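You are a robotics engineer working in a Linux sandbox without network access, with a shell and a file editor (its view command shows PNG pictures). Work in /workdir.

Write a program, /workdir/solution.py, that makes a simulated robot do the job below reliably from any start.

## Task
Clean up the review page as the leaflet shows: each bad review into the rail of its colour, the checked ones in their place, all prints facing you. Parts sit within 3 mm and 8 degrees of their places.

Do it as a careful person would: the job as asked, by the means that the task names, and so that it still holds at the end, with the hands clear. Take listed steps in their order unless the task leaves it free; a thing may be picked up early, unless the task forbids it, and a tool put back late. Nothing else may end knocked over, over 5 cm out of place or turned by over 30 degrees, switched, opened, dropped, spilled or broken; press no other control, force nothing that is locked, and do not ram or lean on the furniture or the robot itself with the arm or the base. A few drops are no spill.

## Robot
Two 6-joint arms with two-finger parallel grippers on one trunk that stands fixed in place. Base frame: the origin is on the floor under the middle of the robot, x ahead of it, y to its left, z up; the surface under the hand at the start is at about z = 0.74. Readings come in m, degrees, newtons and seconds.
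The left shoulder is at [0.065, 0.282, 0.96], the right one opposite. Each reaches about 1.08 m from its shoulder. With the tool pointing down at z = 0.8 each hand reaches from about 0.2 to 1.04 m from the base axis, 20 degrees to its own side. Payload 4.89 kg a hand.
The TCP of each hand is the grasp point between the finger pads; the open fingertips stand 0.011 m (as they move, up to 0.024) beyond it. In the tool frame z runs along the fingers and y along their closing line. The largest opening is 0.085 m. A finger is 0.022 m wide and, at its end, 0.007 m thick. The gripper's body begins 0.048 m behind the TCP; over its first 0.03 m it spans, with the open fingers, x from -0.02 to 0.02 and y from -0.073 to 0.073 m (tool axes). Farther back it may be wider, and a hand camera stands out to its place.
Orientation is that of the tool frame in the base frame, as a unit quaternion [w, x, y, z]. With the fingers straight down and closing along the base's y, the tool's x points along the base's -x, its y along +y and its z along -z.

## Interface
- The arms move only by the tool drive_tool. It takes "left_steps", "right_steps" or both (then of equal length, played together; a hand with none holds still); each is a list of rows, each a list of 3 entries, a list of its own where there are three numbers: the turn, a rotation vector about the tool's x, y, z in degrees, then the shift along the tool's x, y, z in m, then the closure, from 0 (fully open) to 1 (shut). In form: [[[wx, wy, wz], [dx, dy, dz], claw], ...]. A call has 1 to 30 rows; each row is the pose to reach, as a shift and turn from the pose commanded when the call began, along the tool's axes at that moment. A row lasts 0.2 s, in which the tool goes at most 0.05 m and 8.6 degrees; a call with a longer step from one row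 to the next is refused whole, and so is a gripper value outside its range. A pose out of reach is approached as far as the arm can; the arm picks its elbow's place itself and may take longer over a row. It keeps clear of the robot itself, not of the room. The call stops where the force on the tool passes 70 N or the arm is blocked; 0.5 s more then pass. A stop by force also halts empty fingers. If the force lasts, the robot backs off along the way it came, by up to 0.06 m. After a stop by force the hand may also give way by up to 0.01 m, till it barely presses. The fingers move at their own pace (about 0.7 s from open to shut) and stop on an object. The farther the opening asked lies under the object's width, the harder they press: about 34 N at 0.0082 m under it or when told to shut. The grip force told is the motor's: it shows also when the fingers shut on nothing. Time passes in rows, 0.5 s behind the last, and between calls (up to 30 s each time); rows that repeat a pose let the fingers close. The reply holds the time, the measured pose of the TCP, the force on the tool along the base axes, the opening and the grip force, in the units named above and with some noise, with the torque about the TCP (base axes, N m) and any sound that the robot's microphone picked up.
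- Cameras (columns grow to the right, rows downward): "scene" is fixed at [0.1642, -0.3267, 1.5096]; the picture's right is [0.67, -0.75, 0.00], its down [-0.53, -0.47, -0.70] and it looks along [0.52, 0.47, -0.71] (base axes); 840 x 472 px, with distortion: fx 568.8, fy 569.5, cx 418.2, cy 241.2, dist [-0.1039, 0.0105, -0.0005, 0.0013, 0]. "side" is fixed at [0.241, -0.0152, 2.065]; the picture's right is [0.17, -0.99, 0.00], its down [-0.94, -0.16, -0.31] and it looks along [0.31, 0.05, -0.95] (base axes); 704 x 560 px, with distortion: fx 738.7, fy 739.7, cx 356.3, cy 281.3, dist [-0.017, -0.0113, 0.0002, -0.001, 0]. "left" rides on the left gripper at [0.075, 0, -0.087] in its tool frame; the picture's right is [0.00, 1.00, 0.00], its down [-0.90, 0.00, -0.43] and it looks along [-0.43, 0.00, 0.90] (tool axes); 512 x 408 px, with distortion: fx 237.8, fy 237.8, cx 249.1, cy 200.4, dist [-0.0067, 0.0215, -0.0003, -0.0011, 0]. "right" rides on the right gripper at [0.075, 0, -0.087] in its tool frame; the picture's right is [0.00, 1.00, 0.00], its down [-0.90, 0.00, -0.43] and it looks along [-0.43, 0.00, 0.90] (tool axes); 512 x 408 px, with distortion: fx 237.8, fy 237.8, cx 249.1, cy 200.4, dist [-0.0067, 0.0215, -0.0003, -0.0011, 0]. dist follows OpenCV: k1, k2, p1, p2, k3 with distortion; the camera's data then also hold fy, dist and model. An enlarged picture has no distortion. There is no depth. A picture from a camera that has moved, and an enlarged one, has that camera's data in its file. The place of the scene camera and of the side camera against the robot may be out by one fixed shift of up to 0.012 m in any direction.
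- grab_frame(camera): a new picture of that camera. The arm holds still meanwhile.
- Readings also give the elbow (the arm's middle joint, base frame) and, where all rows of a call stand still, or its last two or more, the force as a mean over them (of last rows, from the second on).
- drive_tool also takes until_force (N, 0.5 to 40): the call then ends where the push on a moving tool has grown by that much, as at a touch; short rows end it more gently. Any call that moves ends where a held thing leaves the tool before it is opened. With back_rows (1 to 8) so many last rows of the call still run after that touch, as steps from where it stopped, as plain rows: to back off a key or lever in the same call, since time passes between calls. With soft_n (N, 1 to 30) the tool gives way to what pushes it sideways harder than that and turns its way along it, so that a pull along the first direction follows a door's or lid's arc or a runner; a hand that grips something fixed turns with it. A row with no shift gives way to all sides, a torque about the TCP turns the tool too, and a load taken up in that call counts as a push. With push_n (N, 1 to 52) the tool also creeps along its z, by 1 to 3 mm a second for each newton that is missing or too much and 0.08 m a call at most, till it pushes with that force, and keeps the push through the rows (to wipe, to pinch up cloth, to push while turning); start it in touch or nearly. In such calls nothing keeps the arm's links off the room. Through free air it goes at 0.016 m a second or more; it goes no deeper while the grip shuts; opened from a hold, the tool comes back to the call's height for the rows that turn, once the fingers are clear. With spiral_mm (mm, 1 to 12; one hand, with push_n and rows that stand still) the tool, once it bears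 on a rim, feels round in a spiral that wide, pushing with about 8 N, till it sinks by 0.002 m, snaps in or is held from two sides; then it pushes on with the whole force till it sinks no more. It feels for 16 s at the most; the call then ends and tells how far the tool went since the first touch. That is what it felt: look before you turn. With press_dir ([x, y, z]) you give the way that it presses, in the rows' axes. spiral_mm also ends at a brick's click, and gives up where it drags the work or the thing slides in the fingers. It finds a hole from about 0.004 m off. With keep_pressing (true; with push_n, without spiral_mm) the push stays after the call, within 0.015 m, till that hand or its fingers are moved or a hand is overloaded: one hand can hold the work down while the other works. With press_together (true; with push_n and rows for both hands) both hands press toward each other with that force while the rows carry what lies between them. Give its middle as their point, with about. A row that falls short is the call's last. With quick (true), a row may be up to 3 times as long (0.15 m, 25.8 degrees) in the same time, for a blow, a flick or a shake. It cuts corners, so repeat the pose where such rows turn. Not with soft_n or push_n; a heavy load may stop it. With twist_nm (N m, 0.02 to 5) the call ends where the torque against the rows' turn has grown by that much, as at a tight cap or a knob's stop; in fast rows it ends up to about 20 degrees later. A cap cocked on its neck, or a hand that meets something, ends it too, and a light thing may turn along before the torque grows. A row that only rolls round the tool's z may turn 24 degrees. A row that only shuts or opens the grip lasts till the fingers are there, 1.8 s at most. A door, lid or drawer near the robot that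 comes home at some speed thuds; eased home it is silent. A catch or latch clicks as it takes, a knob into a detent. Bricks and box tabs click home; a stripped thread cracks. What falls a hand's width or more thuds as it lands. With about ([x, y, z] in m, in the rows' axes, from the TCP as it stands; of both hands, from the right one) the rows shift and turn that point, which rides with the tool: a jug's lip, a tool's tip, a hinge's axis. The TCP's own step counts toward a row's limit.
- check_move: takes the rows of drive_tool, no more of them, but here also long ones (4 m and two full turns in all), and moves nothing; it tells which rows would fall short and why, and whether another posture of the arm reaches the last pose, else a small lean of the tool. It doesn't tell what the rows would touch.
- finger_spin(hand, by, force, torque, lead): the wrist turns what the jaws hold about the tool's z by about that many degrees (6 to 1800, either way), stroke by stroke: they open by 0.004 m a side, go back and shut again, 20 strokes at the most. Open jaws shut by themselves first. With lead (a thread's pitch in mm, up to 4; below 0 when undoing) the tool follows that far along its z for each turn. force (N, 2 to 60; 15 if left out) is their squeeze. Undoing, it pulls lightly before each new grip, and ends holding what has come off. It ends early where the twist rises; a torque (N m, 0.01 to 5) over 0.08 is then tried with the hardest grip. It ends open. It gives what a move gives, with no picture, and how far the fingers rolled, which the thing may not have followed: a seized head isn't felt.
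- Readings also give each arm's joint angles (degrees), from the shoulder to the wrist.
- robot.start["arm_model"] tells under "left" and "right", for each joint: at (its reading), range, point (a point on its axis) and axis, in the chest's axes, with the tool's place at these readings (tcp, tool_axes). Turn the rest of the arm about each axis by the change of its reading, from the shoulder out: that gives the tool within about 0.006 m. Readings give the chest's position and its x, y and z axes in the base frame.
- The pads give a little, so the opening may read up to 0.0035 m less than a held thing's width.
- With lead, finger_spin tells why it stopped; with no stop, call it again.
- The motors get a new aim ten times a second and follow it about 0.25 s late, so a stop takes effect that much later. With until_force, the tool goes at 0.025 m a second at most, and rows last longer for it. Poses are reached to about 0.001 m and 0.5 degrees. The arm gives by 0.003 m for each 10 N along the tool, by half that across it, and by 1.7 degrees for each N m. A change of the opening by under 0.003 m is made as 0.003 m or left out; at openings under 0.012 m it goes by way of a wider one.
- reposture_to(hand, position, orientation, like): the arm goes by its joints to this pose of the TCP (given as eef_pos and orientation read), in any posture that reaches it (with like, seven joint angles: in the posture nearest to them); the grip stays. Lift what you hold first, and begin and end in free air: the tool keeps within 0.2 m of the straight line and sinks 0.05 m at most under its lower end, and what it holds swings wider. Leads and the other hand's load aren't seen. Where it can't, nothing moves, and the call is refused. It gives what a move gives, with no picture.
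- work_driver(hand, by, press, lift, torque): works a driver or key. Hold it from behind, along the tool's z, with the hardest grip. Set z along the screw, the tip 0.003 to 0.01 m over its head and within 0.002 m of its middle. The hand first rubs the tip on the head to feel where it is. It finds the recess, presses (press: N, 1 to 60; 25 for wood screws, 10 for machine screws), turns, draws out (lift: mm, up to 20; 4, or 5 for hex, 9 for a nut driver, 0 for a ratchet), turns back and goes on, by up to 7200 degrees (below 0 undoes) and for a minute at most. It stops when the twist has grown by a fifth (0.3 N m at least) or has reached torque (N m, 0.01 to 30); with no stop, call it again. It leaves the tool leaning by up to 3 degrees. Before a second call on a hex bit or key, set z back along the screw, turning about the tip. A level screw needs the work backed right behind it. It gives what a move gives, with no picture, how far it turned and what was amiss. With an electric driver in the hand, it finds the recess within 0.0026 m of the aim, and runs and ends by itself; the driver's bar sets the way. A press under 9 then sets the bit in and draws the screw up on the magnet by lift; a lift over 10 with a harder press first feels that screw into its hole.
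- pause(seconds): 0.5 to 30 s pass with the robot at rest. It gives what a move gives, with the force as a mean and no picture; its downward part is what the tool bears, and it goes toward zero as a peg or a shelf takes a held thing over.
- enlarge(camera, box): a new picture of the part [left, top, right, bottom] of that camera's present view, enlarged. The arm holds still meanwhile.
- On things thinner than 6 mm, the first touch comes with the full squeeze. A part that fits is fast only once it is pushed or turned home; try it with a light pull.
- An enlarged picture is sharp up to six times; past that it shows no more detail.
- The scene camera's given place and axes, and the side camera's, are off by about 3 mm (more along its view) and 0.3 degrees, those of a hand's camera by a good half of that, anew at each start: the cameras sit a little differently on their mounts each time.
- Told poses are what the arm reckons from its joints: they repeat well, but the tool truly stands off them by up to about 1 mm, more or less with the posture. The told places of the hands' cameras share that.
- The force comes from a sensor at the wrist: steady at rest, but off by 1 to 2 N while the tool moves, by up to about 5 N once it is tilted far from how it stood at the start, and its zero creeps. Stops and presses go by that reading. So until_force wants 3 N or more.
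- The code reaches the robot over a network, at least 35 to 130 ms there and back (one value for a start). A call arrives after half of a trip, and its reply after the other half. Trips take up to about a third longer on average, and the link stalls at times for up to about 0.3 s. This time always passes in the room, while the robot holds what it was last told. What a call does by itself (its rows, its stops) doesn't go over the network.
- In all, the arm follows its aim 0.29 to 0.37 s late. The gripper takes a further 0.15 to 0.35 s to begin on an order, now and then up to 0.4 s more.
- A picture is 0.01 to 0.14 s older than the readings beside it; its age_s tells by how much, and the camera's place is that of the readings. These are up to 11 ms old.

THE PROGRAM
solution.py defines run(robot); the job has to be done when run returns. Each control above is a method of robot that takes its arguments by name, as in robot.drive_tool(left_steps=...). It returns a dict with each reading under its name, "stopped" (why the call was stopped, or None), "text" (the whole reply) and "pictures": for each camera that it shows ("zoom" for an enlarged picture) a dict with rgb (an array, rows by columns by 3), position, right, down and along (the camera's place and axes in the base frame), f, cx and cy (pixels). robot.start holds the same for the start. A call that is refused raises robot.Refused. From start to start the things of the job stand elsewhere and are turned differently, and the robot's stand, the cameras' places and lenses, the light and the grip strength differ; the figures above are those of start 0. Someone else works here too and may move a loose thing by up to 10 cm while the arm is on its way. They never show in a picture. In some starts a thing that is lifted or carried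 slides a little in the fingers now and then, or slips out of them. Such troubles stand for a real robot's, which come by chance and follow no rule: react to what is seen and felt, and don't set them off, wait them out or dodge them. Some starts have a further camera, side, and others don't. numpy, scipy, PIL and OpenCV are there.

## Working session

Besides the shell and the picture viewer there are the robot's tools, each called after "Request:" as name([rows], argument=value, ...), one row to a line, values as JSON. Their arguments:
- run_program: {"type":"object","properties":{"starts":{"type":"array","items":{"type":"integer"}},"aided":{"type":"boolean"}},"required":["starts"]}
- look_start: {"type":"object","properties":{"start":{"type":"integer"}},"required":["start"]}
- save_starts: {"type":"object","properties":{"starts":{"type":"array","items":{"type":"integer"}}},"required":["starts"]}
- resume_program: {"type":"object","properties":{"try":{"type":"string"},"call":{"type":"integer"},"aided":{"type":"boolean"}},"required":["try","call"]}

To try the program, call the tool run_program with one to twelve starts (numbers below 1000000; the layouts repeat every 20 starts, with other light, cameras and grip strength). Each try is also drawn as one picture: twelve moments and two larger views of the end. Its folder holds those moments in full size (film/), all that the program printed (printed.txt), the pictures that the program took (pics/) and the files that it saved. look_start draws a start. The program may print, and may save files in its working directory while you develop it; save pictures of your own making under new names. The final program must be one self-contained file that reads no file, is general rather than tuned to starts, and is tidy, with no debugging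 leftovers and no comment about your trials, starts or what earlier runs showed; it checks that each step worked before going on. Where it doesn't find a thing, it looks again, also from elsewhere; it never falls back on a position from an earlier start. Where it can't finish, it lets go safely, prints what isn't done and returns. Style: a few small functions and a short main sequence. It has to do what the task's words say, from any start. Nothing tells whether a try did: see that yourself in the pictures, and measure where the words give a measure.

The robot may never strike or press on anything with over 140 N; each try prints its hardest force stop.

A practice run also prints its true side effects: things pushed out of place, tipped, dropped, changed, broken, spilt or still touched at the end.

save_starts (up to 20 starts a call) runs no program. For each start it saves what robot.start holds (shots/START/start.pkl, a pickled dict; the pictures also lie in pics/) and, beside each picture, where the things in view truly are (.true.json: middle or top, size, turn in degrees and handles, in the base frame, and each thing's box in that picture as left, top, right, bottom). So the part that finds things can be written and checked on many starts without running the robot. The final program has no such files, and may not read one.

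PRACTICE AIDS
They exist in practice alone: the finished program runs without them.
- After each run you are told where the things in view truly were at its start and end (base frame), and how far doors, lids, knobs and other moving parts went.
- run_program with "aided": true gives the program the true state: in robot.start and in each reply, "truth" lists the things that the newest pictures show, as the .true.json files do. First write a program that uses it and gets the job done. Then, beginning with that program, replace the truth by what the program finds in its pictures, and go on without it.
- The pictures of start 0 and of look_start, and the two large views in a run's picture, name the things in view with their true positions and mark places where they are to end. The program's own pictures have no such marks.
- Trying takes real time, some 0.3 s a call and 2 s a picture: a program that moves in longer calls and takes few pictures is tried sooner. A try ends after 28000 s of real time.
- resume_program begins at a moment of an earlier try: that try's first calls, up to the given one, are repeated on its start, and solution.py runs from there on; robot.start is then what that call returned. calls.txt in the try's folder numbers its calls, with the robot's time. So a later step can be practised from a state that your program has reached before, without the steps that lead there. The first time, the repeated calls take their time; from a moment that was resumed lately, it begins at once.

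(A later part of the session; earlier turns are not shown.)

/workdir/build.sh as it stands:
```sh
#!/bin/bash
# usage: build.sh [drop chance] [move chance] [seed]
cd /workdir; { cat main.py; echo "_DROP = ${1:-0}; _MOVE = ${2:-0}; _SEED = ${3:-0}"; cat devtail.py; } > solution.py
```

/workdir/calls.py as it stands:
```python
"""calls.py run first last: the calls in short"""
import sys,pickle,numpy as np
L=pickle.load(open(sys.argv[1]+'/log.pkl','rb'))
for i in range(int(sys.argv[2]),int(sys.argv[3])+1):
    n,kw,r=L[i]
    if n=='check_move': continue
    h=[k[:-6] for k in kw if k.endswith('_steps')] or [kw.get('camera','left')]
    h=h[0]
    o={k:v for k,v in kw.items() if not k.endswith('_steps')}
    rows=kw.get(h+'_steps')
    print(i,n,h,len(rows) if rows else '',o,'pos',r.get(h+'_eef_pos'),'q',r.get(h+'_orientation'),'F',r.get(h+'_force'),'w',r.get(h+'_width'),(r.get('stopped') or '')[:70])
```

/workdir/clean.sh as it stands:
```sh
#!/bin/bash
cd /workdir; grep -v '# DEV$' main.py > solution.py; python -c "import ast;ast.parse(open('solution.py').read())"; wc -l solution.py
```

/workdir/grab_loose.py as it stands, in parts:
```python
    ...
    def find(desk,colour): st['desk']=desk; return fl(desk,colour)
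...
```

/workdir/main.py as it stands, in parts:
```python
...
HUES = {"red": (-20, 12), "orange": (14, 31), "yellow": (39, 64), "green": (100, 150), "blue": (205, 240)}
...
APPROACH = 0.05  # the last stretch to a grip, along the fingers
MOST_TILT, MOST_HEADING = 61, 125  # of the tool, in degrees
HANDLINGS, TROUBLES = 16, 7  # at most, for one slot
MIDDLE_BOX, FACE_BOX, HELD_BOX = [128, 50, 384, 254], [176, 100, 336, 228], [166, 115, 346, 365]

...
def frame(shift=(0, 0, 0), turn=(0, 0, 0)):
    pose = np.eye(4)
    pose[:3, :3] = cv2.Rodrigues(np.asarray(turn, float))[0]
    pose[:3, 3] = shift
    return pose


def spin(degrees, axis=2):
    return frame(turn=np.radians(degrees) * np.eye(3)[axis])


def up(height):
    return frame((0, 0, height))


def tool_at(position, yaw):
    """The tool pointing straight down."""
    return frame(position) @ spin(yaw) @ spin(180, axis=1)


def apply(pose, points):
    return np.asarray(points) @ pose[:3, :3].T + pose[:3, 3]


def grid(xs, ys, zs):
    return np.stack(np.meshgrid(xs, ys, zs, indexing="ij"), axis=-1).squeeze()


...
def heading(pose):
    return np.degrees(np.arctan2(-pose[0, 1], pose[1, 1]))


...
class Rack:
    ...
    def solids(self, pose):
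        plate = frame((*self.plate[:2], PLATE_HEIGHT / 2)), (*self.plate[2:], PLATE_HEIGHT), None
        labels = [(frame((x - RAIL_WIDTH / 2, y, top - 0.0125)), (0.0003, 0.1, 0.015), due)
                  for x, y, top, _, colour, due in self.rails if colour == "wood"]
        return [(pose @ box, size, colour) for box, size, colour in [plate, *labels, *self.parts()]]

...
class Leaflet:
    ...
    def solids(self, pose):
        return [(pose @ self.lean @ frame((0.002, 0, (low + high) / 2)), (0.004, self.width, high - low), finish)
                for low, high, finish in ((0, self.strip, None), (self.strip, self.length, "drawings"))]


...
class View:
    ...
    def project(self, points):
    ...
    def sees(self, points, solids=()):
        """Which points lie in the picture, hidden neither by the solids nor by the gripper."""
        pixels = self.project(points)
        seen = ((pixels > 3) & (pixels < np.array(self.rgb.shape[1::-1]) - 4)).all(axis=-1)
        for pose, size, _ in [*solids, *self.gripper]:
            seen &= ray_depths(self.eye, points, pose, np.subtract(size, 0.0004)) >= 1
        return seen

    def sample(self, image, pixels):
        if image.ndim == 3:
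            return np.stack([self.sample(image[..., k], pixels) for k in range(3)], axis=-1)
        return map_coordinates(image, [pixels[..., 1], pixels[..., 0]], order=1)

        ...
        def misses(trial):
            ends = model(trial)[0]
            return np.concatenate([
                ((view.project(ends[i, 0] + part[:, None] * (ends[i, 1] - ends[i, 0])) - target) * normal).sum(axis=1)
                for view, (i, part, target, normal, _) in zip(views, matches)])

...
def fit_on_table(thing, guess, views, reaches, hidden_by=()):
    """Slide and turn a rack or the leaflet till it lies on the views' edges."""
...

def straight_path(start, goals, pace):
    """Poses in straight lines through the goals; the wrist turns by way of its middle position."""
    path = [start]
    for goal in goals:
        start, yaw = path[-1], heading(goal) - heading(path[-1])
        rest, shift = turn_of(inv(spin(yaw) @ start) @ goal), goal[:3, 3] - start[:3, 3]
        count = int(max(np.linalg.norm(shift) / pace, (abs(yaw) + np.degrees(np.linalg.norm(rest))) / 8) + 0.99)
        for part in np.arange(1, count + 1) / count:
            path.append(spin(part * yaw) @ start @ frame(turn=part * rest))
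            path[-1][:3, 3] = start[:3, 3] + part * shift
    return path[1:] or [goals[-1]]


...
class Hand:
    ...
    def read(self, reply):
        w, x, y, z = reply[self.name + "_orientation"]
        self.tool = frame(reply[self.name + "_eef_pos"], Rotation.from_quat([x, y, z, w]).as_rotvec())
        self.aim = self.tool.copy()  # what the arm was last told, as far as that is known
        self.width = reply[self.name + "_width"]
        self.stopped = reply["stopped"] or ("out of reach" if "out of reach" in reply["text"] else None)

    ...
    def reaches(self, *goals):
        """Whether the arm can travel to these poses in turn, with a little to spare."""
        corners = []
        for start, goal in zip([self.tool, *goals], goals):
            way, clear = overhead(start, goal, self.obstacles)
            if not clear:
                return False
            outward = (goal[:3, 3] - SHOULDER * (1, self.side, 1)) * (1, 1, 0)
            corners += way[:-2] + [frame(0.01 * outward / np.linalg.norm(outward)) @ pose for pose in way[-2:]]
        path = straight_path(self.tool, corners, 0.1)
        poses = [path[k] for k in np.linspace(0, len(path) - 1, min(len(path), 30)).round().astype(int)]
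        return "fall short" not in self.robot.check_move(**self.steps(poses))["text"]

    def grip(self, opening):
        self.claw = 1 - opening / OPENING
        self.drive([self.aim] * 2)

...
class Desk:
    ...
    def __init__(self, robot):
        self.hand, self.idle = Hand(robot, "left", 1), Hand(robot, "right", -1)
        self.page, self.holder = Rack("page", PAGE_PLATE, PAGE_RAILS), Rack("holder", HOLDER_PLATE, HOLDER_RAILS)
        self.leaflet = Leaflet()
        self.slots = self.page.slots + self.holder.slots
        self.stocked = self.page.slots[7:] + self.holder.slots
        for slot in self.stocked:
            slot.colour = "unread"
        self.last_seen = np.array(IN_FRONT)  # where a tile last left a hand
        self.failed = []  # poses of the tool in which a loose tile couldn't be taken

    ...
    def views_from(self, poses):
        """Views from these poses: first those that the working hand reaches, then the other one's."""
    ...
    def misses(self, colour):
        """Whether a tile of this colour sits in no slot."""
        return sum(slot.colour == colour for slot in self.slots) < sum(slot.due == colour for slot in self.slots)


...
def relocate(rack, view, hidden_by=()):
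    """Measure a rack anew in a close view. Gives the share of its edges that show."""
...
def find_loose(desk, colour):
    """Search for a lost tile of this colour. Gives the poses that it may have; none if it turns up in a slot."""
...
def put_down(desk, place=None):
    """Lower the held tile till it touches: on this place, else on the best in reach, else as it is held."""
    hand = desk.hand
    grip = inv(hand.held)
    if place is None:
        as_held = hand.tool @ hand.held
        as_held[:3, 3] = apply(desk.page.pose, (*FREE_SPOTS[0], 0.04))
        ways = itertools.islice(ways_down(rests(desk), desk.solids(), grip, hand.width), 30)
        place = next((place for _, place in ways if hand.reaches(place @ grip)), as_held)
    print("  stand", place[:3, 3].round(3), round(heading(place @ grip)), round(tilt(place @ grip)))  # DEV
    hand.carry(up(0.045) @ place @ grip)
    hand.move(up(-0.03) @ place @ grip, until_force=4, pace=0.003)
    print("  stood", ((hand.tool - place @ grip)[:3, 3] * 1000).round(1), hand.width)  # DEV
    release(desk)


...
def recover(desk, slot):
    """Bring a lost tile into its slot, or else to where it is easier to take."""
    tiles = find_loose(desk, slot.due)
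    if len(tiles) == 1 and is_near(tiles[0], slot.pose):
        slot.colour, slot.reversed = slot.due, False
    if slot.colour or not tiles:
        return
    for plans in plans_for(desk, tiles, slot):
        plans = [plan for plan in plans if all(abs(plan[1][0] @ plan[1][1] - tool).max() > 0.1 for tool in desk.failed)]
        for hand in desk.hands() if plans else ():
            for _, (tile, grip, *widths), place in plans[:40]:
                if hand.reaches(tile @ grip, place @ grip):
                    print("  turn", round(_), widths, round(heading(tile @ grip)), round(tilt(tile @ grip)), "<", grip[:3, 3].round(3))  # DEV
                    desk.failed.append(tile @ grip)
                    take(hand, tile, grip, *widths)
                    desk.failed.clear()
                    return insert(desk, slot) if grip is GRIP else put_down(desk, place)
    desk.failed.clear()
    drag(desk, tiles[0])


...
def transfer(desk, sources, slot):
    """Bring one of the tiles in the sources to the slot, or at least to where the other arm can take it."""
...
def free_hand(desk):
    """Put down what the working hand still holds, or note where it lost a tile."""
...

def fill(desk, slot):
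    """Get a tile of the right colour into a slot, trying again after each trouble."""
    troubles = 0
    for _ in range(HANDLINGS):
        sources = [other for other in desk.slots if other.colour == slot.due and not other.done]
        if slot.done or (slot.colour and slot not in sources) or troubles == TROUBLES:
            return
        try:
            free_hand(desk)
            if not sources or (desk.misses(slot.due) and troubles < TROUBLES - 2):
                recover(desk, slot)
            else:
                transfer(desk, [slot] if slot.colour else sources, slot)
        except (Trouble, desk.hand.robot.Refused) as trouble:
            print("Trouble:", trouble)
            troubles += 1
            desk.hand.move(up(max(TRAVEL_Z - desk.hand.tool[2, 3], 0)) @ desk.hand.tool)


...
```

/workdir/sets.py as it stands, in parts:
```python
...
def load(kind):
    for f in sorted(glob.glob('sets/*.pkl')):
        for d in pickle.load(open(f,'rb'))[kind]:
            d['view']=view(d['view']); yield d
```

View /workdir/runs/021_start121/film.png

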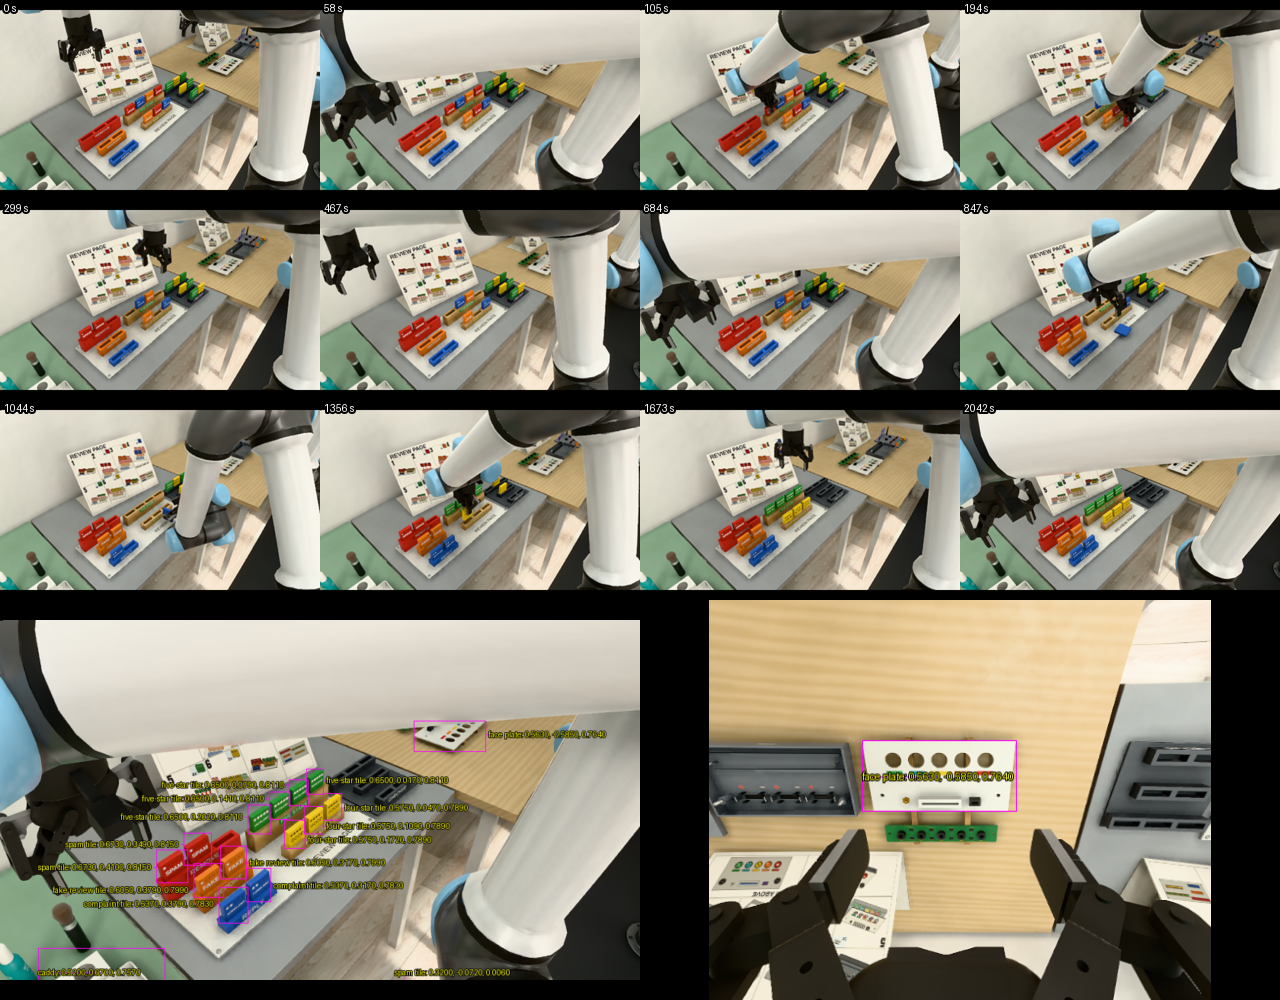

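```bash
cd /workdir && python tr.py runs/021_start121 | cut -c1-330 | head -8; python tr.py runs/021_start115 runs/021_start114 | cut -c1-330; grep -n "## call" runs/021_start121/out.txt | head -8; grep -n "## call" runs/021_start118/out.txt | head -12; python calls.py runs/021_start118 655 668
```

```text
== runs/021_start121
find holder [ 0.5902 -0.148   0.74  ] [0.87 0.86 0.87 0.87 0.32 0.38 0.49 0.49] DROP 
  @118 v1 red [0.644, 0.285, 0.776] tilt0 err0.9 0.82/0.98 c[ 1.1 0.05] p0/6 T-17 [0.05, 0.012] 0 15 S[ 0.1 0. -0.4] 0.0499 
  @144 v1 red [0.512, 0.11, 0.776] tilt0 err1.2 0.91/0.97 c[1.07 0.04 ] T0 [] 90 0 in in #197 heard: thud DROP !![256]the lost red tile can't be found !![314]the lost red tile can't be found 
  @361 v39 red [0.685, 0.412, 0.863] tilt0 err49.7 0.0/0.93 !![384]the lost red tile can't be found !![442]the lost red tile can't be found !![500]the lost red tile can't be found !![558]the lost red tile can't be found in in DROP 
  @631 v52 blue [0.503, 0.158, 0.754] tilt90 err0.5 0.98/0.95 c[0.02 0.02 ] p0/55 T7 [0.05, 0.012] 9 45 S[0.7 0.3 1.6] 0.0499 
  @658 v1 blue [0.513, 0.17, 0.776] tilt0 err0.7 0.93/0.96 c[ 0.03 1.09] T0 [] 90 0 in DROP 
  @706 v1 blue [0.483, 0.093, 0.75] tilt100 err0.6 0.95/0.92 c[0.02 0.02 ] p0/76 T4 [0.05, 0.012] -3 35 S[ 0.3 -0.2 0.8] 0.0499 
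== runs/021_start115
find holder [ 0.6127 -0.2123  0.74  ] [0.85 0.85 0.85 0.85 0.31 0.31 0.42 0.47] rim in DROP 
  @141 v1 red [0.722, 0.433, 0.75] tilt94 err1.8 0.86/0.75 c[0.01 0.9  ] p0/12 T11 [0.05, 0.012] -35 48 S[-0.3 -0. 0.6] 0.0499 
  @168 v1 red [0.562, 0.059, 0.776] tilt0 err1.8 0.91/0.81 c[0.02 0.05 0.03 0.78] T0 [] 30 1 in in in rim in in in in in DROP 
  @382 v1 green [0.662, 0.024, 0.776] tilt0 err1.6 0.82/0.92 c[0.09 1.59 ] p0/12 T-28 [0.05, 0.012] 2 0 S[ 0.7 -0.4 -0.6] 0.0499 
  @408 v1 green [0.562, 0.058, 0.776] tilt0 err1.6 0.84/0.93 c[1.41 0.04 ] T0 [] 91 0 in in in staged move [ 0.007 -0.044] find holder [ 0.6125 -0.2121  0.74  ] [0.9  0.89 0.37 0.34 0.28 0.25 0.89 0.24] in in
== runs/021_start114
find holder [ 0.5949 -0.2477  0.74  ] [0.83 0.84 0.83 0.84 0.33 0.37 0.32 0.3 ] in in in in rim in rim rim spiral in in in in rim in in rim rim spiral in
83:   ## call 101 staged drop
138:   ## call 197 heard: thud
139:   ## call 197 staged drop
377:   ## call 614 staged drop
418:   ## call 689 staged drop
85:   ## call 104 staged drop
257:   ## call 392 staged drop
315:   ## call 497 heard: thud
316:   ## call 498 stopped in row 1 (right hand): the held thing left the tool; the commanded pose is now the measured one
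384:   ## call 663 heard: thud, thud
385:   ## call 663 staged drop
655 drive_tool right 7 {'until_force': 12} pos [0.6945, -0.1249, 0.8601] q [-0.001, 0.685, 0.728, 0.0] F [-0.1, 0.2, -0.2] w 0.0238 
656 grab_frame right  {'camera': 'right'} pos None q None F None w None 
657 drive_tool right 1 {'until_force': 12} pos [0.6947, -0.124, 0.8504] q [-0.001, 0.682, 0.731, 0.0] F [0.1, 0.2, -0.4] w 0.0238 
658 drive_tool right 7 {'until_force': 6} pos [0.6948, -0.1242, 0.7998] q [0.002, 0.685, 0.728, 0.002] F [-0.1, 0.2, -0.4] w 0.0238 
659 drive_tool right 2 {} pos [0.6949, -0.1242, 0.7998] q [0.002, 0.685, 0.728, 0.002] F [0.4, 0.2, -0.6] w 0.0119 
660 drive_tool right 5 {} pos [0.6949, -0.1243, 0.8247] q [0.002, 0.685, 0.728, 0.002] F [-0.3, 0.1, -0.7] w 0.0119 
662 drive_tool right 20 {} pos [0.6178, 0.0479, 0.9247] q [0.0, -0.373, 0.928, 0.002] F [0.2, -0.1, -0.5] w 0.0119 
663 drive_tool right 7 {} pos [0.5896, 0.109, 0.9252] q [-0.005, -0.706, 0.708, 0.0] F [-0.2, -0.2, -0.4] w 0.0 staged drop
664 drive_tool right 2 {} pos [0.5896, 0.109, 0.9252] q [-0.005, -0.706, 0.708, 0.0] F [-0.2, -0.3, -0.3] w 0.0 
665 drive_tool right 2 {} pos [0.5896, 0.109, 0.9252] q [-0.005, -0.706, 0.708, 0.0] F [-0.3, -0.3, 0.0] w 0.0241 
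667 drive_tool right 3 {} pos [0.5693, 0.1085, 0.9652] q [0.004, -0.706, 0.708, -0.001] F [0.1, -0.2, -0.5] w 0.0851 
668 grab_frame right  {'camera': 'right'} pos None q None F None w None 
```

```bash
cd /workdir && cat > t_drops.py <<'EOF'
import pickle, glob, numpy as np, re, os
rows=[]
for run in sorted(glob.glob('runs/0*')):
    if not os.path.exists(run+'/log.pkl') or not os.path.exists(run+'/out.txt'): continue
    L=pickle.load(open(run+'/log.pkl','rb')); out=open(run+'/out.txt').read()
    m=re.search(r'calibrate \w+ \[\s*([-\d.]+)\s+([-\d.]+)',out)
    if not m: continue
    page=np.array(m.groups(),float)
    last={}
    for i,(n,kw,r) in enumerate(L):
        st=r.get('stopped') or ''
        if n=='drive_tool' and ('staged drop' in st or 'held thing left' in st):
            h=[k[:-6] for k in kw if k.endswith('_steps')][0]; p=np.array(r[h+'_eef_pos'])
            if i-last.get('i',-9)<3: continue
            last['i']=i
            # the next loose fit in the printout
            k=out.find(f'## call {i} ')
            mm=re.search(r'loose \w+ \[.*?\] \[\s*([-\d.]+)\s+([-\d.]+)\s+([-\d.]+)\s*\].*\]\] ([-\d.]+) ([-\d.]+)|can\'t be found',out[k:]) if k>=0 else None
            if mm and mm.group(1) and float(mm.group(4))>0.35:
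                q=np.array(mm.groups()[:3],float); rows.append((run[5:],i,'S' if 'staged' in st else 'N',(p[:2]-page).round(3),round(p[2],3),(q[:2]-page).round(3),q[2]))
            else: rows.append((run[5:],i,'S' if 'staged' in st else 'N',(p[:2]-page).round(3),round(p[2],3),None,None))
for r in rows:
    if r[2]=='N' or r[5] is None or r[5][0]<-0.13: print(*r)
d=np.array([r[5][0]-r[3][0] for r in rows if r[5] is not None]); print(len(rows),sum(r[2]=='N' for r in rows),'dx',np.percentile(d,[0,5,10,25,50,75,90,95,100]).round(3))
EOF
python t_drops.py
```

```text
008_start5 204 N [-0.09  0.  ] 0.905 None None
014_start10 94 N [0.023 0.3  ] 0.868 None None
014_start10 870 N [-0.109  0.   ] 0.92 [-0.114  0.001] 0.7767
014_start11 422 N [-0.107 -0.063] 0.919 [-0.101 -0.084] 0.7778
014_start19 338 N [-0.109 -0.064] 0.92 [-0.084 -0.154] 0.7543
014_start5 91 N [-0.01   0.301] 0.92 [-0.008  0.298] 0.7764
015_start107 390 S [-0.092 -0.063] 0.926 [-0.209 -0.102] 0.7673
015_start112 308 S [-0.045  0.209] 0.85 [-0.133 -0.006] 0.7771
015_start112 601 S [-0.033 -0.103] 0.925 [-0.221 -0.154] 0.7457
015_start116 324 S [-0.114  0.269] 0.835 [-0.135  0.006] 0.7771
015_start116 551 S [-0.106 -0.01 ] 0.926 None None
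015_start119 117 N [-0.144 -0.001] 0.895 [-0.127  0.034] 0.7549
016_start101 567 N [-0.077 -0.14 ] 0.925 [-0.056 -0.131] 0.7535
016_start122 769 S [-0.074  0.061] 0.842 None None
016_start123 527 S [-0.076 -0.002] 0.841 [-0.135 -0.013] 0.7777
016_start126 166 S [-0.045  0.269] 0.852 None None
016_start126 244 S [-0.045  0.208] 0.851 [-0.137 -0.001] 0.7771
016_start126 547 S [-0.107 -0.064] 0.925 [-0.154 -0.056] 0.7534
016_start126 571 N [-0.167 -0.057] 0.901 [-0.158 -0.062] 0.7518
016_start128 96 S [0.024 0.301] 0.867 [-0.139  0.012] 0.7766
019_start117 237 S [-0.076  0.15 ] 0.924 None None
020_start103 496 N [-0.083 -0.09 ] 0.925 [-0.076 -0.112] 0.7768
020_start108 279 N [-0.034  0.032] 0.924 [-0.033 -0.019] 0.7769
020_start108 582 N [-0.133  0.002] 0.924 [-0.136  0.002] 0.7765
020_start137 627 S [-0.111 -0.063] 0.924 [-0.132  0.009] 0.753
021_start118 498 N [-0.136  0.004] 0.925 [-0.131 -0.069] 0.7734
021_start118 663 S [-0.109 -0.001] 0.925 None None
021_start121 197 S [-0.043  0.089] 0.924 None None
021_start121 614 S [-0.066  0.137] 0.925 [-0.147  0.049] 0.7536
021_start121 689 S [-0.121  0.107] 0.924 [-0.166 -0.017] 0.7505
95 13 dx [-0.188 -0.088 -0.048 -0.011  0.002  0.018  0.049  0.064  0.096]
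```

```bash
cd /workdir && python - <<'EOF'
import pickle, numpy as np
L=pickle.load(open('runs/021_start118/log.pkl','rb'))
for i in range(515,580):
    n,kw,r=L[i]
    if n=='check_move':
        if 'fall short' not in r['text']: print(i,'check ok',len(kw.get('right_steps',kw.get('left_steps'))))
        continue
    h='right' if 'right_steps' in kw or kw.get('camera')=='right' else 'left'
    print(i,n,h,len(kw.get(h+'_steps',[])), r.get(h+'_eef_pos'), r.get(h+'_orientation'), r.get(h+'_joint angles'), r.get(h+'_width'))
    if 'out of reach' in r['text']: print('    ',[l for l in r['text'].split('\n') if 'out of reach' in l][0][:260])
EOF
grep -n "move \|held\|over\|pushed\|spiral\|relocate page\|misfit" runs/021_start114/out.txt | sed -n 40,75p
```

```text
515 enlarge right 0 None None None None
516 check ok 30
517 drive_tool right 20 [0.5763, 0.0363, 0.9257] [0.242, -0.317, 0.913, 0.083] [28.6, 24.1, 0.0, 107.5, 160.9, 85.4, -8.5] 0.0244
518 drive_tool right 11 [0.577, -0.006, 0.9253] [-0.233, 0.721, -0.582, -0.295] [11.5, 25.7, 0.0, 102.3, 126.8, 45.9, -91.3] 0.0244
519 drive_tool right 11 [0.5778, -0.0072, 0.8231] [-0.234, 0.723, -0.581, -0.293] [11.4, 35.6, 0.0, 105.7, 140.4, 46.0, -91.4] 0.0244
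520 drive_tool right 7 [0.5707, 0.0267, 0.7875] [-0.236, 0.724, -0.58, -0.289] [14.8, 40.9, 0.0, 104.7, 148.3, 46.3, -86.7] 0.0244
521 drive_tool right 2 [0.5706, 0.0266, 0.7875] [-0.236, 0.724, -0.58, -0.289] [14.8, 40.9, 0.0, 104.7, 148.3, 46.3, -86.7] 0.0119
522 drive_tool right 5 [0.5705, 0.0267, 0.8122] [-0.236, 0.724, -0.58, -0.289] [14.8, 38.1, 0.0, 104.6, 145.4, 46.3, -86.7] 0.0119
523 drive_tool right 18 [0.5629, 0.1232, 0.9245] [0.272, 0.656, -0.649, 0.274] [46.2, 67.2, 0.0, 18.7, 49.8, 119.8, -34.5] 0.0119
524 drive_tool right 9 [0.563, 0.123, 0.8376] [0.272, 0.654, -0.652, 0.272] [46.0, 68.0, 0.0, 29.7, 61.8, 119.5, -34.3] 0.0119
525 drive_tool right 20 [0.5621, 0.123, 0.7929] [0.272, 0.653, -0.652, 0.272] [46.1, 70.0, 0.0, 32.2, 66.2, 119.5, -34.3] 0.0119
526 drive_tool right 2 [0.5621, 0.123, 0.7929] [0.272, 0.653, -0.652, 0.272] [46.1, 70.0, 0.0, 32.2, 66.2, 119.5, -34.3] 0.0238
527 drive_tool right 5 [0.5623, 0.158, 0.8282] [0.27, 0.654, -0.652, 0.271] [47.6, 82.1, 0.0, 1.9, 47.7, 118.5, -33.0] 0.0238
543 drive_tool right 20 [0.5618, 0.157, 0.839] [0.269, 0.655, -0.652, 0.27] [47.6, 81.7, 0.0, 1.2, 46.6, 118.6, -33.1] 0.0238
     right hand out of reach, approached as far as the arm can: row 1 (row 1: joint 3 at its end (1 is at the shoulder); short by 0.022 m and 0.0 degrees)
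544 drive_tool right 4 [0.5606, 0.1551, 0.8672] [0.266, 0.656, -0.653, 0.268] [47.5, 79.2, 0.0, 2.2, 45.7, 118.4, -33.4] 0.0238
     right hand out of reach, approached as far as the arm can: row 2 (row 2: joint 3 at its end (1 is at the shoulder); short by 0.029 m and 0.0 degrees)
560 drive_tool right 20 [0.5594, 0.1531, 0.8865] [0.263, 0.655, -0.654, 0.27] [47.6, 78.3, 0.0, 1.1, 44.1, 118.6, -33.3] 0.0238
     right hand out of reach, approached as far as the arm can: row 1 (row 1: joint 3 at its end (1 is at the shoulder); short by 0.01 m and 0.0 degrees)
561 drive_tool right 3 [0.558, 0.1517, 0.9048] [0.26, 0.657, -0.654, 0.27] [47.6, 77.0, 0.0, 1.1, 43.2, 118.6, -33.5] 0.0238
     right hand out of reach, approached as far as the arm can: row 2 (row 2: joint 3 at its end (1 is at the shoulder); short by 0.02 m and 0.0 degrees)
577 drive_tool right 20 [0.5577, 0.1506, 0.9156] [0.257, 0.658, -0.654, 0.27] [47.6, 76.2, 0.0, 1.1, 42.7, 118.7, -33.6] 0.0238
     right hand out of reach, approached as far as the arm can: row 1 (row 1: joint 3 at its end (1 is at the shoulder); short by 0.009 m and 0.0 degrees)
578 drive_tool right 2 [0.5562, 0.1492, 0.9247] [0.257, 0.658, -0.654, 0.27] [47.6, 75.5, 0.0, 1.2, 42.1, 118.7, -33.6] 0.0238
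579 check ok 7
132:move orange left page [-0.075  0.062] False
134:  relocate page [-0.32  0.17] 0.11 0.91
136:  held 0 0.99 [-0.4 -0.4  1.1] [-0.5 -0.   0. ] 1.0
138:  relocate page [ 0.51 -0.32] 0.05 0.86
139:  over [ 0.66 -0.34 19.73]
140:  pushed [ 0.71 -0.74 16.23]
142:  held 0 0.98 [ 0.2  0.1 -0. ] [-0.  0.  0.] 1.0
144:  relocate page [-0.07  0.01] 0.09 0.93
145:  over [ 0.37  0.33 20.29]
146:  pushed [-0.03 -0.07  1.28]
148:  relocate page [0.25 0.39] 0.17 0.89
151:  misfit [0.  0.1 0.6] [-0.2 -0.8 -0.1] [1.   0.83 0.77 0.79]
152:move blue left page [0.    0.031] False
154:  relocate page [-0.56 -0.62] 0.05 0.8
156:  held 0 0.96 [-0.5  0.1  1.1] [-0.5 -0.1 -0. ] 1.0
158:  relocate page [0.31 0.5 ] 0.07 0.96
159:  over [-0.83  0.29 20.25]
160:  pushed [-0.05  0.22 15.05]
162:  held 0 0.97 [ 0.4  0.1 -0.1] [-0.1 -0.1 -0. ] 1.0
164:  relocate page [ 0.02 -0.04] 0.06 0.93
165:  over [ 0.62 -0.23 20.17]
166:  pushed [-0.04 -0.43 15.17]
167:  spiral [-0.37 -0.22  0.77]
169:  relocate page [0.78 0.32] 0.31 0.83
172:  misfit [-0.  -0.2  0.2] [-0.2 -0.9  0.5] [0.96 0.92 0.92 0.68]
173:move blue left page [-0.075 -0.062] False
175:  relocate page [-1.4  -0.28] 0.16 0.97
177:  held 0 0.96 [-0.1 -0.2  1.1] [-0.5 -0.   0.1] 0.93
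179:  relocate page [ 0.67 -0.03] 0.11 0.9
180:  over [ 0.34  0.43 20.08]
181:  pushed [ 0.52 -0.1   1.48]
183:  relocate page [-0.05  0.13] 0.25 0.84
186:  misfit [0.  0.4 0.5] [-0.2 -0.6 -0.3] [1.   1.   0.81 0.66]
187:move green left holder [-0.068  0.031] False
191:  held 0 0.96 [-0.5 -0.4  1.3] [ 0.5 -0.1  0. ] 1.0
193:  relocate page [-0.6  -0.17] 0.04 0.8
```

```bash
cd /workdir && python - <<'EOF'
s=open('main.py').read()
def rep(a,b):
    global s
    assert s.count(a)==1,(s.count(a),a)
    s=s.replace(a,b)
rep('''def straight_path(start, goals, pace):
    """Poses in straight lines through the goals; the wrist turns by way of its middle position."""''',
'''def straight_path(start, goals, pace, swing=8):
    """Poses in straight lines through the goals, at most pace (m) and swing (degrees) apart.

    The wrist turns by way of its middle position."""''')
rep('''(abs(yaw) + np.degrees(np.linalg.norm(rest))) / 8) + 0.99)''','''(abs(yaw) + np.degrees(np.linalg.norm(rest))) / swing) + 0.99)''')
rep('''        path = straight_path(self.tool, corners, 0.1)
''','''        path = straight_path(self.tool, corners, 0.2, swing=30)
''')
rep('''    def grip(self, opening):''','''    def works_at(self, *grips):
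        """Whether the arm reaches these poses, and the places from which it comes at them along its fingers."""
        return self.reaches(*(grip @ up(-back) for grip in grips for back in (APPROACH, 0)))

    def grip(self, opening):''')
rep('''if hand.reaches(place @ grip)), as_held)''','''if hand.works_at(place @ grip)), as_held)''')
rep('''                if hand.reaches(tile @ grip, place @ grip):''','''                if hand.works_at(tile @ grip, place @ grip):''')
rep('''HANDLINGS, TROUBLES = 16, 7  # at most, for one slot
''','''HANDLINGS, TROUBLES, SEARCHES = 16, 7, 3  # at most: for one slot, for one slot, for one lost tile
''')
rep('''        self.failed = []  #''','''        self.searches = dict.fromkeys(HUES, 0)  # how often a lost tile of each colour was searched for in vain
        self.failed = []  #''')
rep('''    tiles = find_loose(desk, slot.due)
''','''    desk.searches[slot.due] += 1
    tiles = find_loose(desk, slot.due)
    desk.searches[slot.due] = 0
''')
old=s[s.index('def fill(desk, slot):'):s.index('        except (Trouble, desk.hand.robot.Refused) as trouble:')]
new='''def fill(desk, slot):
    """Get a tile of the right colour into a slot, trying again after each trouble."""
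    troubles = 0
    for _ in range(HANDLINGS):
        sources = [other for other in desk.slots if other.colour == slot.due and not other.done]
        lost = desk.misses(slot.due) and desk.searches[slot.due] < SEARCHES
        if slot.done or (slot.colour and slot not in sources) or not (sources or lost) or troubles == TROUBLES:
            return
        try:
            free_hand(desk)
            if lost and (not sources or troubles < TROUBLES - 2):
                recover(desk, slot)
            else:
                transfer(desk, [slot] if slot.colour else sources, slot)
'''
s=s.replace(old,new)
open('main.py','w').write(s)
EOF
awk 'length>120 && !/# DEV$/ {print FILENAME":"FNR": "$0}' main.py; grep -n "def find_leaflet" -A 18 main.py
```

```text
712:def find_leaflet(desk, views):
713-    """Place the leaflet behind the page where its bright card stands out best from the table."""
714-    leaflet, page = desk.leaflet, desk.page.solids(desk.page.pose)
715-    rims = [np.concatenate([grid(0, np.linspace(-0.19, 0.19, 12), -out),
716-                            *grid(0, np.array([-1, 1]) * (leaflet.width / 2 + out), np.linspace(0.02, 0.12, 6))])
717-            for out in (-0.007, 0.009)]
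718-    guesses = [desk.page.pose @ frame((x, y, 0)) @ spin(yaw) for x, y, yaw in itertools.product(
719-        np.arange(0.06, 0.2, 0.01), np.arange(-0.12, 0.2, 0.012), range(-18, 19, 3))]
720-    points, score = np.array([apply(guess @ leaflet.lean, rims) for guess in guesses]), 0
721-    for view in views:
722-        inside, outside = view.sample(view.rgb.min(axis=2), view.project(points)).swapaxes(0, 1)
723-        score = score + (view.sees(points).all(axis=1) * np.clip(inside - outside, -25, 25)).sum(axis=1)
724-    leaflet.pose, support = fit_on_table(leaflet, guesses[score.argmax()], views, (0.008, 0.005, 0.003), page)
725-    print("leaflet", (leaflet.pose @ frame((0.0935, 0, 0)))[:2, 3].round(3), round(heading(leaflet.pose), 1), round(support, 2))  # DEV
726-    desk.hand.obstacles = desk.idle.obstacles = leaflet.solids(leaflet.pose)
727-
728-
729-def relocate(rack, view, hidden_by=()):
730-    """Measure a rack anew in a close view. Gives the share of its edges that show."""
```

```bash
cd /workdir && grep -h "^leaflet" runs/01[4-9]*/out.txt runs/02*/out.txt | awk '{print $NF}' | sort -n | head -20 | tr '\n' ' '; echo; python - <<'EOF'
import glob,pickle,re,numpy as np,os
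for run in sorted(glob.glob('runs/01[5-9]*')+glob.glob('runs/02*')):
    if not os.path.exists(run+'/out.txt'): continue
    m=re.search(r'^leaflet \[\s*([-\d.]+)\s+([-\d.]+)\s*\] ([-\d.]+) ([-\d.]+)',open(run+'/out.txt').read(),re.M)
    if not m: continue
    L=pickle.load(open(run+'/log.pkl','rb'))
    t=next((t for _,_,r in L for t in r.get('truth') or [] if t['name']=='leaflet'),None)
    v=np.array(m.groups(),float)
    print(run[5:],v[3], None if t is None else ((v[:2]-t['centre'][:2])*1000).round(0), None if t is None else round(v[2]-90-t['yaw'],1), end=' | ')
EOF
```

```text
0.34 0.41 0.42 0.47 0.52 0.56 0.56 0.63 0.64 0.7 0.72 0.74 0.79 0.8 0.81 0.82 0.82 0.82 0.84 0.84 
015_start101 0.47 [ 2. -9.] -0.4 | 015_start104 0.82 [1. 1.] -0.1 | 015_start107 0.56 [-1.  2.] -0.2 | 015_start112 0.79 [ 1. -4.] -0.1 | 015_start116 0.52 [ 1. -5.] 0.5 | 015_start119 0.74 [0. 2.] -0.1 | 016_start101 0.63 [ 2. -8.] -0.4 | 016_start104 0.87 [1. 1.] -0.1 | 016_start122 0.81 [ 2. -1.] -0.4 | 016_start123 0.9 [2. 4.] 0.3 | 016_start126 0.42 [ 4. -5.] -0.9 | 016_start128 0.86 [0. 1.] 0.1 | 017_start128 0.86 [ 0. -8.] 0.1 | 018_start128 0.72 [ 1. -7.] 0.2 | 019_start105 0.86 [1. 1.] 0.1 | 019_start109 0.82 [0. 4.] 0.4 | 019_start110 0.7 [ 1. -4.] 0.0 | 019_start113 0.9 [1. 1.] -0.3 | 019_start117 0.56 [ 2. -4.] 0.0 | 019_start120 0.64 [10.  5.] 0.4 | 020_start102 0.88 [0. 0.] -0.1 | 020_start103 0.41 [6. 5.] 2.2 | 020_start106 0.34 [ 3. -3.] -0.8 | 020_start108 0.85 [ 1. -1.] 0.2 | 020_start111 0.86 [-1. -7.] 0.5 | 020_start137 0.84 [ 2. -4.] -0.4 | 021_start114 0.82 [1. 2.] 0.7 | 021_start115 0.8 [-1. -3.] 0.5 | 021_start118 0.84 [0. 4.] 0.3 | 021_start121 0.87 [2. 2.] -0.2 | 
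```

```bash
cd /workdir && python - <<'EOF'
s=open('main.py').read()
old=s[s.index('def find_leaflet(desk, views):'):s.index('def relocate(rack')]
new='''def fit_leaflet(leaflet, page, views):
    """Place the leaflet behind the page where its bright card stands out best from the table."""
    rims = [np.concatenate([grid(0, np.linspace(-0.19, 0.19, 12), -out),
                            *grid(0, np.array([-1, 1]) * (leaflet.width / 2 + out), np.linspace(0.02, 0.12, 6))])
            for out in (-0.007, 0.009)]
    guesses = [page.pose @ frame((x, y, 0)) @ spin(yaw) for x, y, yaw in itertools.product(
        np.arange(0.06, 0.2, 0.01), np.arange(-0.12, 0.2, 0.012), range(-18, 19, 3))]
    points, score = np.array([apply(guess @ leaflet.lean, rims) for guess in guesses]), 0
    for view in views:
        inside, outside = view.sample(view.rgb.min(axis=2), view.project(points)).swapaxes(0, 1)
        score = score + (view.sees(points).all(axis=1) * np.clip(inside - outside, -25, 25)).sum(axis=1)
    return fit_on_table(leaflet, guesses[score.argmax()], views, (0.008, 0.005, 0.003), page.solids(page.pose))


def find_leaflet(desk, views):
    """Find the leaflet in these views, if need be in further ones, and have both hands keep clear of it."""
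    leaflet, page = desk.leaflet, desk.page
    leaflet.pose, support = fit_leaflet(leaflet, page, views)
    if support < 0.5:
        views = views + list(desk.views_from([page.pose @ tool_at((-0.08, y, 0.28), 0) for y in (-0.1, 0.2)]))
        leaflet.pose, _ = fit_leaflet(leaflet, page, views)
        support = _  # DEV
        print("second look")  # DEV
    print("leaflet", (leaflet.pose @ frame((0.0935, 0, 0)))[:2, 3].round(3), round(heading(leaflet.pose), 1), round(support, 2))  # DEV
    desk.hand.obstacles = desk.idle.obstacles = leaflet.solids(leaflet.pose)


'''
s=s.replace(old,new)
open('main.py','w').write(s)
EOF
./clean.sh; python lint.py; ./build.sh 0.15 0.1 6; python -c "import solution"
```

```text
1115 solution.py
unused global run
unused fn run
```

Request:
run_program(starts=[106,124,125,127], aided=true)

```text
start 106: the program ran to its end; ended at 877 s after 597 calls; force stops 0; side effects: none; picture: runs/022_start106/film.png
truly, at the start (base frame, m): fake review tile middle [0.625, 0.121, 0.789], turned -90.0 degrees; spam tile middle [0.625, 0.059, 0.789], turned -90.0 degrees; complaint tile middle [0.625, -0.003, 0.789], turned -90.0 degrees; spam tile middle [0.7, 0.152, 0.811], turned -90.0 degrees; complaint tile middle [0.7, 0.09, 0.811], turned -90.0 degrees; fake review tile middle [0.7, 0.028, 0.811], turned -90.0 degrees; spam tile middle [0.7, -0.034, 0.811], turned -90.0 degrees; five-star tile middle [0.588, -0.169, 0.781], turned -92.0 degrees; four-star tile middle [0.585, -0.231, 0.781], turned -92.0 degrees; four-star tile middle [0.656, -0.171, 0.781], turned 88.0 degrees; five-star tile middle [0.653, -0.233, 0.781], turned -92.0 degrees; five-star tile middle [0.725, -0.143, 0.781], turned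 -92.0 degrees; four-star tile middle [0.723, -0.205, 0.781], turned -92.0 degrees; five-star tile middle [0.72, -0.267, 0.781], turned 88.0 degrees; tile holder middle [0.655, -0.202, 0.754], turned -92.0 degrees; leaflet middle [0.9, 0.161, 0.873], turned -88.0 degrees
truly, at the end (base frame, m): fake review tile middle [0.655, 0.267, 0.799], turned -90.0 degrees; spam tile middle [0.723, 0.236, 0.815], turned -90.0 degrees; complaint tile middle [0.587, 0.267, 0.783], turned -90.0 degrees; spam tile middle [0.723, 0.36, 0.815], turned -90.0 degrees; complaint tile middle [0.587, 0.329, 0.783], turned -90.0 degrees; fake review tile middle [0.655, 0.329, 0.799], turned -90.0 degrees; spam tile middle [0.723, 0.298, 0.815], turned -90.0 degrees; five-star tile middle [0.7, 0.152, 0.811], turned -90.0 degrees; four-star tile middle [0.625, 0.121, 0.789], turned -90.0 degrees; four-star tile middle [0.625, 0.059, 0.789], turned -90.0 degrees; five-star tile middle [0.7, 0.09, 0.811], turned -90.0 degrees; five-star tile middle [0.7, 0.028, 0.811], turned -90.0 degrees; four-star tile middle [0.625, -0.003, 0.789], turned -90.0 degrees; five-star tile middle [0.7, -0.034, 0.811], turned -90.0 degrees; caddy middle [0.57, 0.62, 0.757], turned -90.0 degrees; face plate middle [0.613, -0.635, 0.764], turned -90.0 degrees
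troubles 4 staged 8 pushes 15 cpu 52 | Done: all tiles sit in their places.

start 124: the program ran to its end; ended at 1059 s after 675 calls; force stops 0; side effects: none; picture: runs/022_start124/film.png
truly, at the start (base frame, m): fake review tile middle [0.675, 0.221, 0.789], turned -90.0 degrees; spam tile middle [0.675, 0.159, 0.789], turned -90.0 degrees; complaint tile middle [0.675, 0.097, 0.789], turned -90.0 degrees; spam tile middle [0.75, 0.252, 0.811], turned -90.0 degrees; complaint tile middle [0.75, 0.19, 0.811], turned -90.0 degrees; fake review tile middle [0.75, 0.128, 0.811], turned -90.0 degrees; spam tile middle [0.75, 0.066, 0.811], turned -90.0 degrees; five-star tile middle [0.666, -0.066, 0.781], turned -95.0 degrees; four-star tile middle [0.661, -0.128, 0.781], turned -95.0 degrees; four-star tile middle [0.734, -0.072, 0.781], turned 85.0 degrees; five-star tile middle [0.729, -0.134, 0.781], turned -95.0 degrees; five-star tile middle [0.805, -0.047, 0.781], turned -95.0 degrees; four-star tile middle [0.799, -0.109, 0.781], turned -95.0 degrees; five-star tile middle [0.794, -0.171, 0.781], turned 85.0 degrees; tile holder middle [0.732, -0.103, 0.754], turned -95.0 degrees
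truly, at the end (base frame, m): fake review tile middle [0.705, 0.367, 0.799], turned -90.0 degrees; spam tile middle [0.773, 0.336, 0.815], turned -90.0 degrees; complaint tile middle [0.637, 0.367, 0.783], turned -90.0 degrees; spam tile middle [0.773, 0.46, 0.815], turned -90.0 degrees; complaint tile middle [0.637, 0.429, 0.783], turned -90.0 degrees; fake review tile middle [0.705, 0.429, 0.799], turned -90.0 degrees; spam tile middle [0.773, 0.398, 0.815], turned -90.0 degrees; five-star tile middle [0.75, 0.252, 0.811], turned -90.0 degrees; four-star tile middle [0.675, 0.221, 0.789], turned -90.0 degrees; four-star tile middle [0.675, 0.159, 0.789], turned -90.0 degrees; five-star tile middle [0.75, 0.19, 0.811], turned -90.0 degrees; five-star tile middle [0.75, 0.128, 0.811], turned -90.0 degrees; four-star tile middle [0.675, 0.097, 0.789], turned -90.0 degrees; five-star tile middle [0.75, 0.066, 0.811], turned -90.0 degrees; face plate middle [0.663, -0.535, 0.764], turned -90.0 degrees; plate rest middle [0.705, -0.535, 0.747], turned -90.0 degrees
troubles 6 staged 4 pushes 15 cpu 97 | Done: all tiles sit in their places.

start 125: the program ran to its end; ended at 1286 s after 885 calls; force stops 0; side effects: rb yellow1 on the floor; picture: runs/022_start125/film.png
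truly, at the start (base frame, m): fake review tile middle [0.625, 0.071, 0.789], turned -90.0 degrees; spam tile middle [0.625, 0.009, 0.789], turned -90.0 degrees; complaint tile middle [0.625, -0.053, 0.789], turned -90.0 degrees; spam tile middle [0.7, 0.102, 0.811], turned -90.0 degrees; complaint tile middle [0.7, 0.04, 0.811], turned -90.0 degrees; fake review tile middle [0.7, -0.022, 0.811], turned -90.0 degrees; spam tile middle [0.7, -0.084, 0.811], turned -90.0 degrees; five-star tile middle [0.54, -0.21, 0.781], turned -96.0 degrees; four-star tile middle [0.533, -0.271, 0.781], turned -96.0 degrees; four-star tile middle [0.607, -0.217, 0.781], turned 84.0 degrees; five-star tile middle [0.601, -0.278, 0.781], turned -96.0 degrees; five-star tile middle [0.678, -0.193, 0.781], turned -96.0 degrees; four-star tile middle [0.672, -0.254, 0.781], turned -96.0 degrees; five-star tile middle [0.666, -0.316, 0.781], turned 84.0 degrees; tile holder middle [0.604, -0.247, 0.754], turned -96.0 degrees; leaflet middle [0.881, -0.038, 0.873], turned -90.0 degrees
truly, at the end (base frame, m): fake review tile middle [0.655, 0.217, 0.799], turned -90.0 degrees; spam tile middle [0.723, 0.186, 0.815], turned -90.0 degrees; complaint tile middle [0.587, 0.217, 0.783], turned -90.0 degrees; spam tile middle [0.723, 0.31, 0.815], turned -90.0 degrees; complaint tile middle [0.587, 0.279, 0.783], turned -90.0 degrees; fake review tile middle [0.655, 0.279, 0.799], turned -90.0 degrees; spam tile middle [0.723, 0.248, 0.815], turned -90.0 degrees; five-star tile middle [0.7, 0.102, 0.811], turned -90.0 degrees; four-star tile middle [0.625, 0.071, 0.789], turned -90.0 degrees; four-star tile middle [-0.14, -0.56, 0.006], turned 109.0 degrees; five-star tile middle [0.7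, 0.04, 0.811], turned -91.0 degrees; five-star tile middle [0.7, -0.022, 0.811], turned -90.0 degrees; four-star tile middle [0.625, 0.009, 0.789], turned -90.0 degrees; five-star tile middle [0.7, -0.084, 0.811], turned -90.0 degrees; caddy middle [0.57, 0.57, 0.757], turned -90.0 degrees; face plate middle [0.613, -0.685, 0.764], turned -90.0 degrees
troubles 6 staged 6 pushes 14 cpu 101 | Not done: places for tiles in yellow

start 127: the program ran to its end; ended at 1096 s after 782 calls; force stops 0; side effects: rb yellow1 on the floor; picture: runs/022_start127/film.png
truly, at the start (base frame, m): fake review tile middle [0.675, 0.121, 0.789], turned -90.0 degrees; spam tile middle [0.675, 0.059, 0.789], turned -90.0 degrees; complaint tile middle [0.675, -0.003, 0.789], turned -90.0 degrees; spam tile middle [0.75, 0.152, 0.811], turned -90.0 degrees; complaint tile middle [0.75, 0.09, 0.811], turned -90.0 degrees; fake review tile middle [0.75, 0.028, 0.811], turned -90.0 degrees; spam tile middle [0.75, -0.034, 0.811], turned -90.0 degrees; five-star tile middle [0.634, -0.175, 0.781], turned -91.0 degrees; four-star tile middle [0.632, -0.237, 0.781], turned -91.0 degrees; four-star tile middle [0.702, -0.177, 0.781], turned 89.0 degrees; five-star tile middle [0.7, -0.239, 0.781], turned -91.0 degrees; five-star tile middle [0.77, -0.148, 0.781], turned -91.0 degrees; four-star tile middle [0.769, -0.21, 0.781], turned -91.0 degrees; five-star tile middle [0.767, -0.272, 0.781], turned 89.0 degrees; tile holder middle [0.701, -0.208, 0.754], turned -91.0 degrees; leaflet middle [0.974, 0.062, 0.873], turned -84.0 degrees
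truly, at the end (base frame, m): fake review tile middle [0.705, 0.267, 0.799], turned -90.0 degrees; spam tile middle [0.773, 0.236, 0.815], turned -90.0 degrees; complaint tile middle [0.637, 0.267, 0.783], turned -90.0 degrees; spam tile middle [0.773, 0.36, 0.815], turned -90.0 degrees; complaint tile middle [0.637, 0.33, 0.783], turned -90.0 degrees; fake review tile middle [0.705, 0.329, 0.799], turned -90.0 degrees; spam tile middle [0.773, 0.298, 0.815], turned -90.0 degrees; five-star tile middle [0.75, 0.152, 0.811], turned -91.0 degrees; four-star tile middle [0.675, 0.122, 0.789], turned -90.0 degrees; four-star tile middle [0.31, 0.354, 0.006], turned 22.0 degrees; five-star tile middle [0.75, 0.091, 0.811], turned -90.0 degrees; five-star tile middle [0.75, 0.029, 0.811], turned -91.0 degrees; four-star tile middle [0.675, 0.06, 0.789], turned -90.0 degrees; five-star tile middle [0.75, -0.033, 0.811], turned -90.0 degrees; caddy middle [0.62, 0.62, 0.757], turned -90.0 degrees; face plate middle [0.663, -0.635, 0.764], turned -90.0 degrees
troubles 5 staged 4 pushes 15 cpu 62 | Not done: places for tiles in yellow
```

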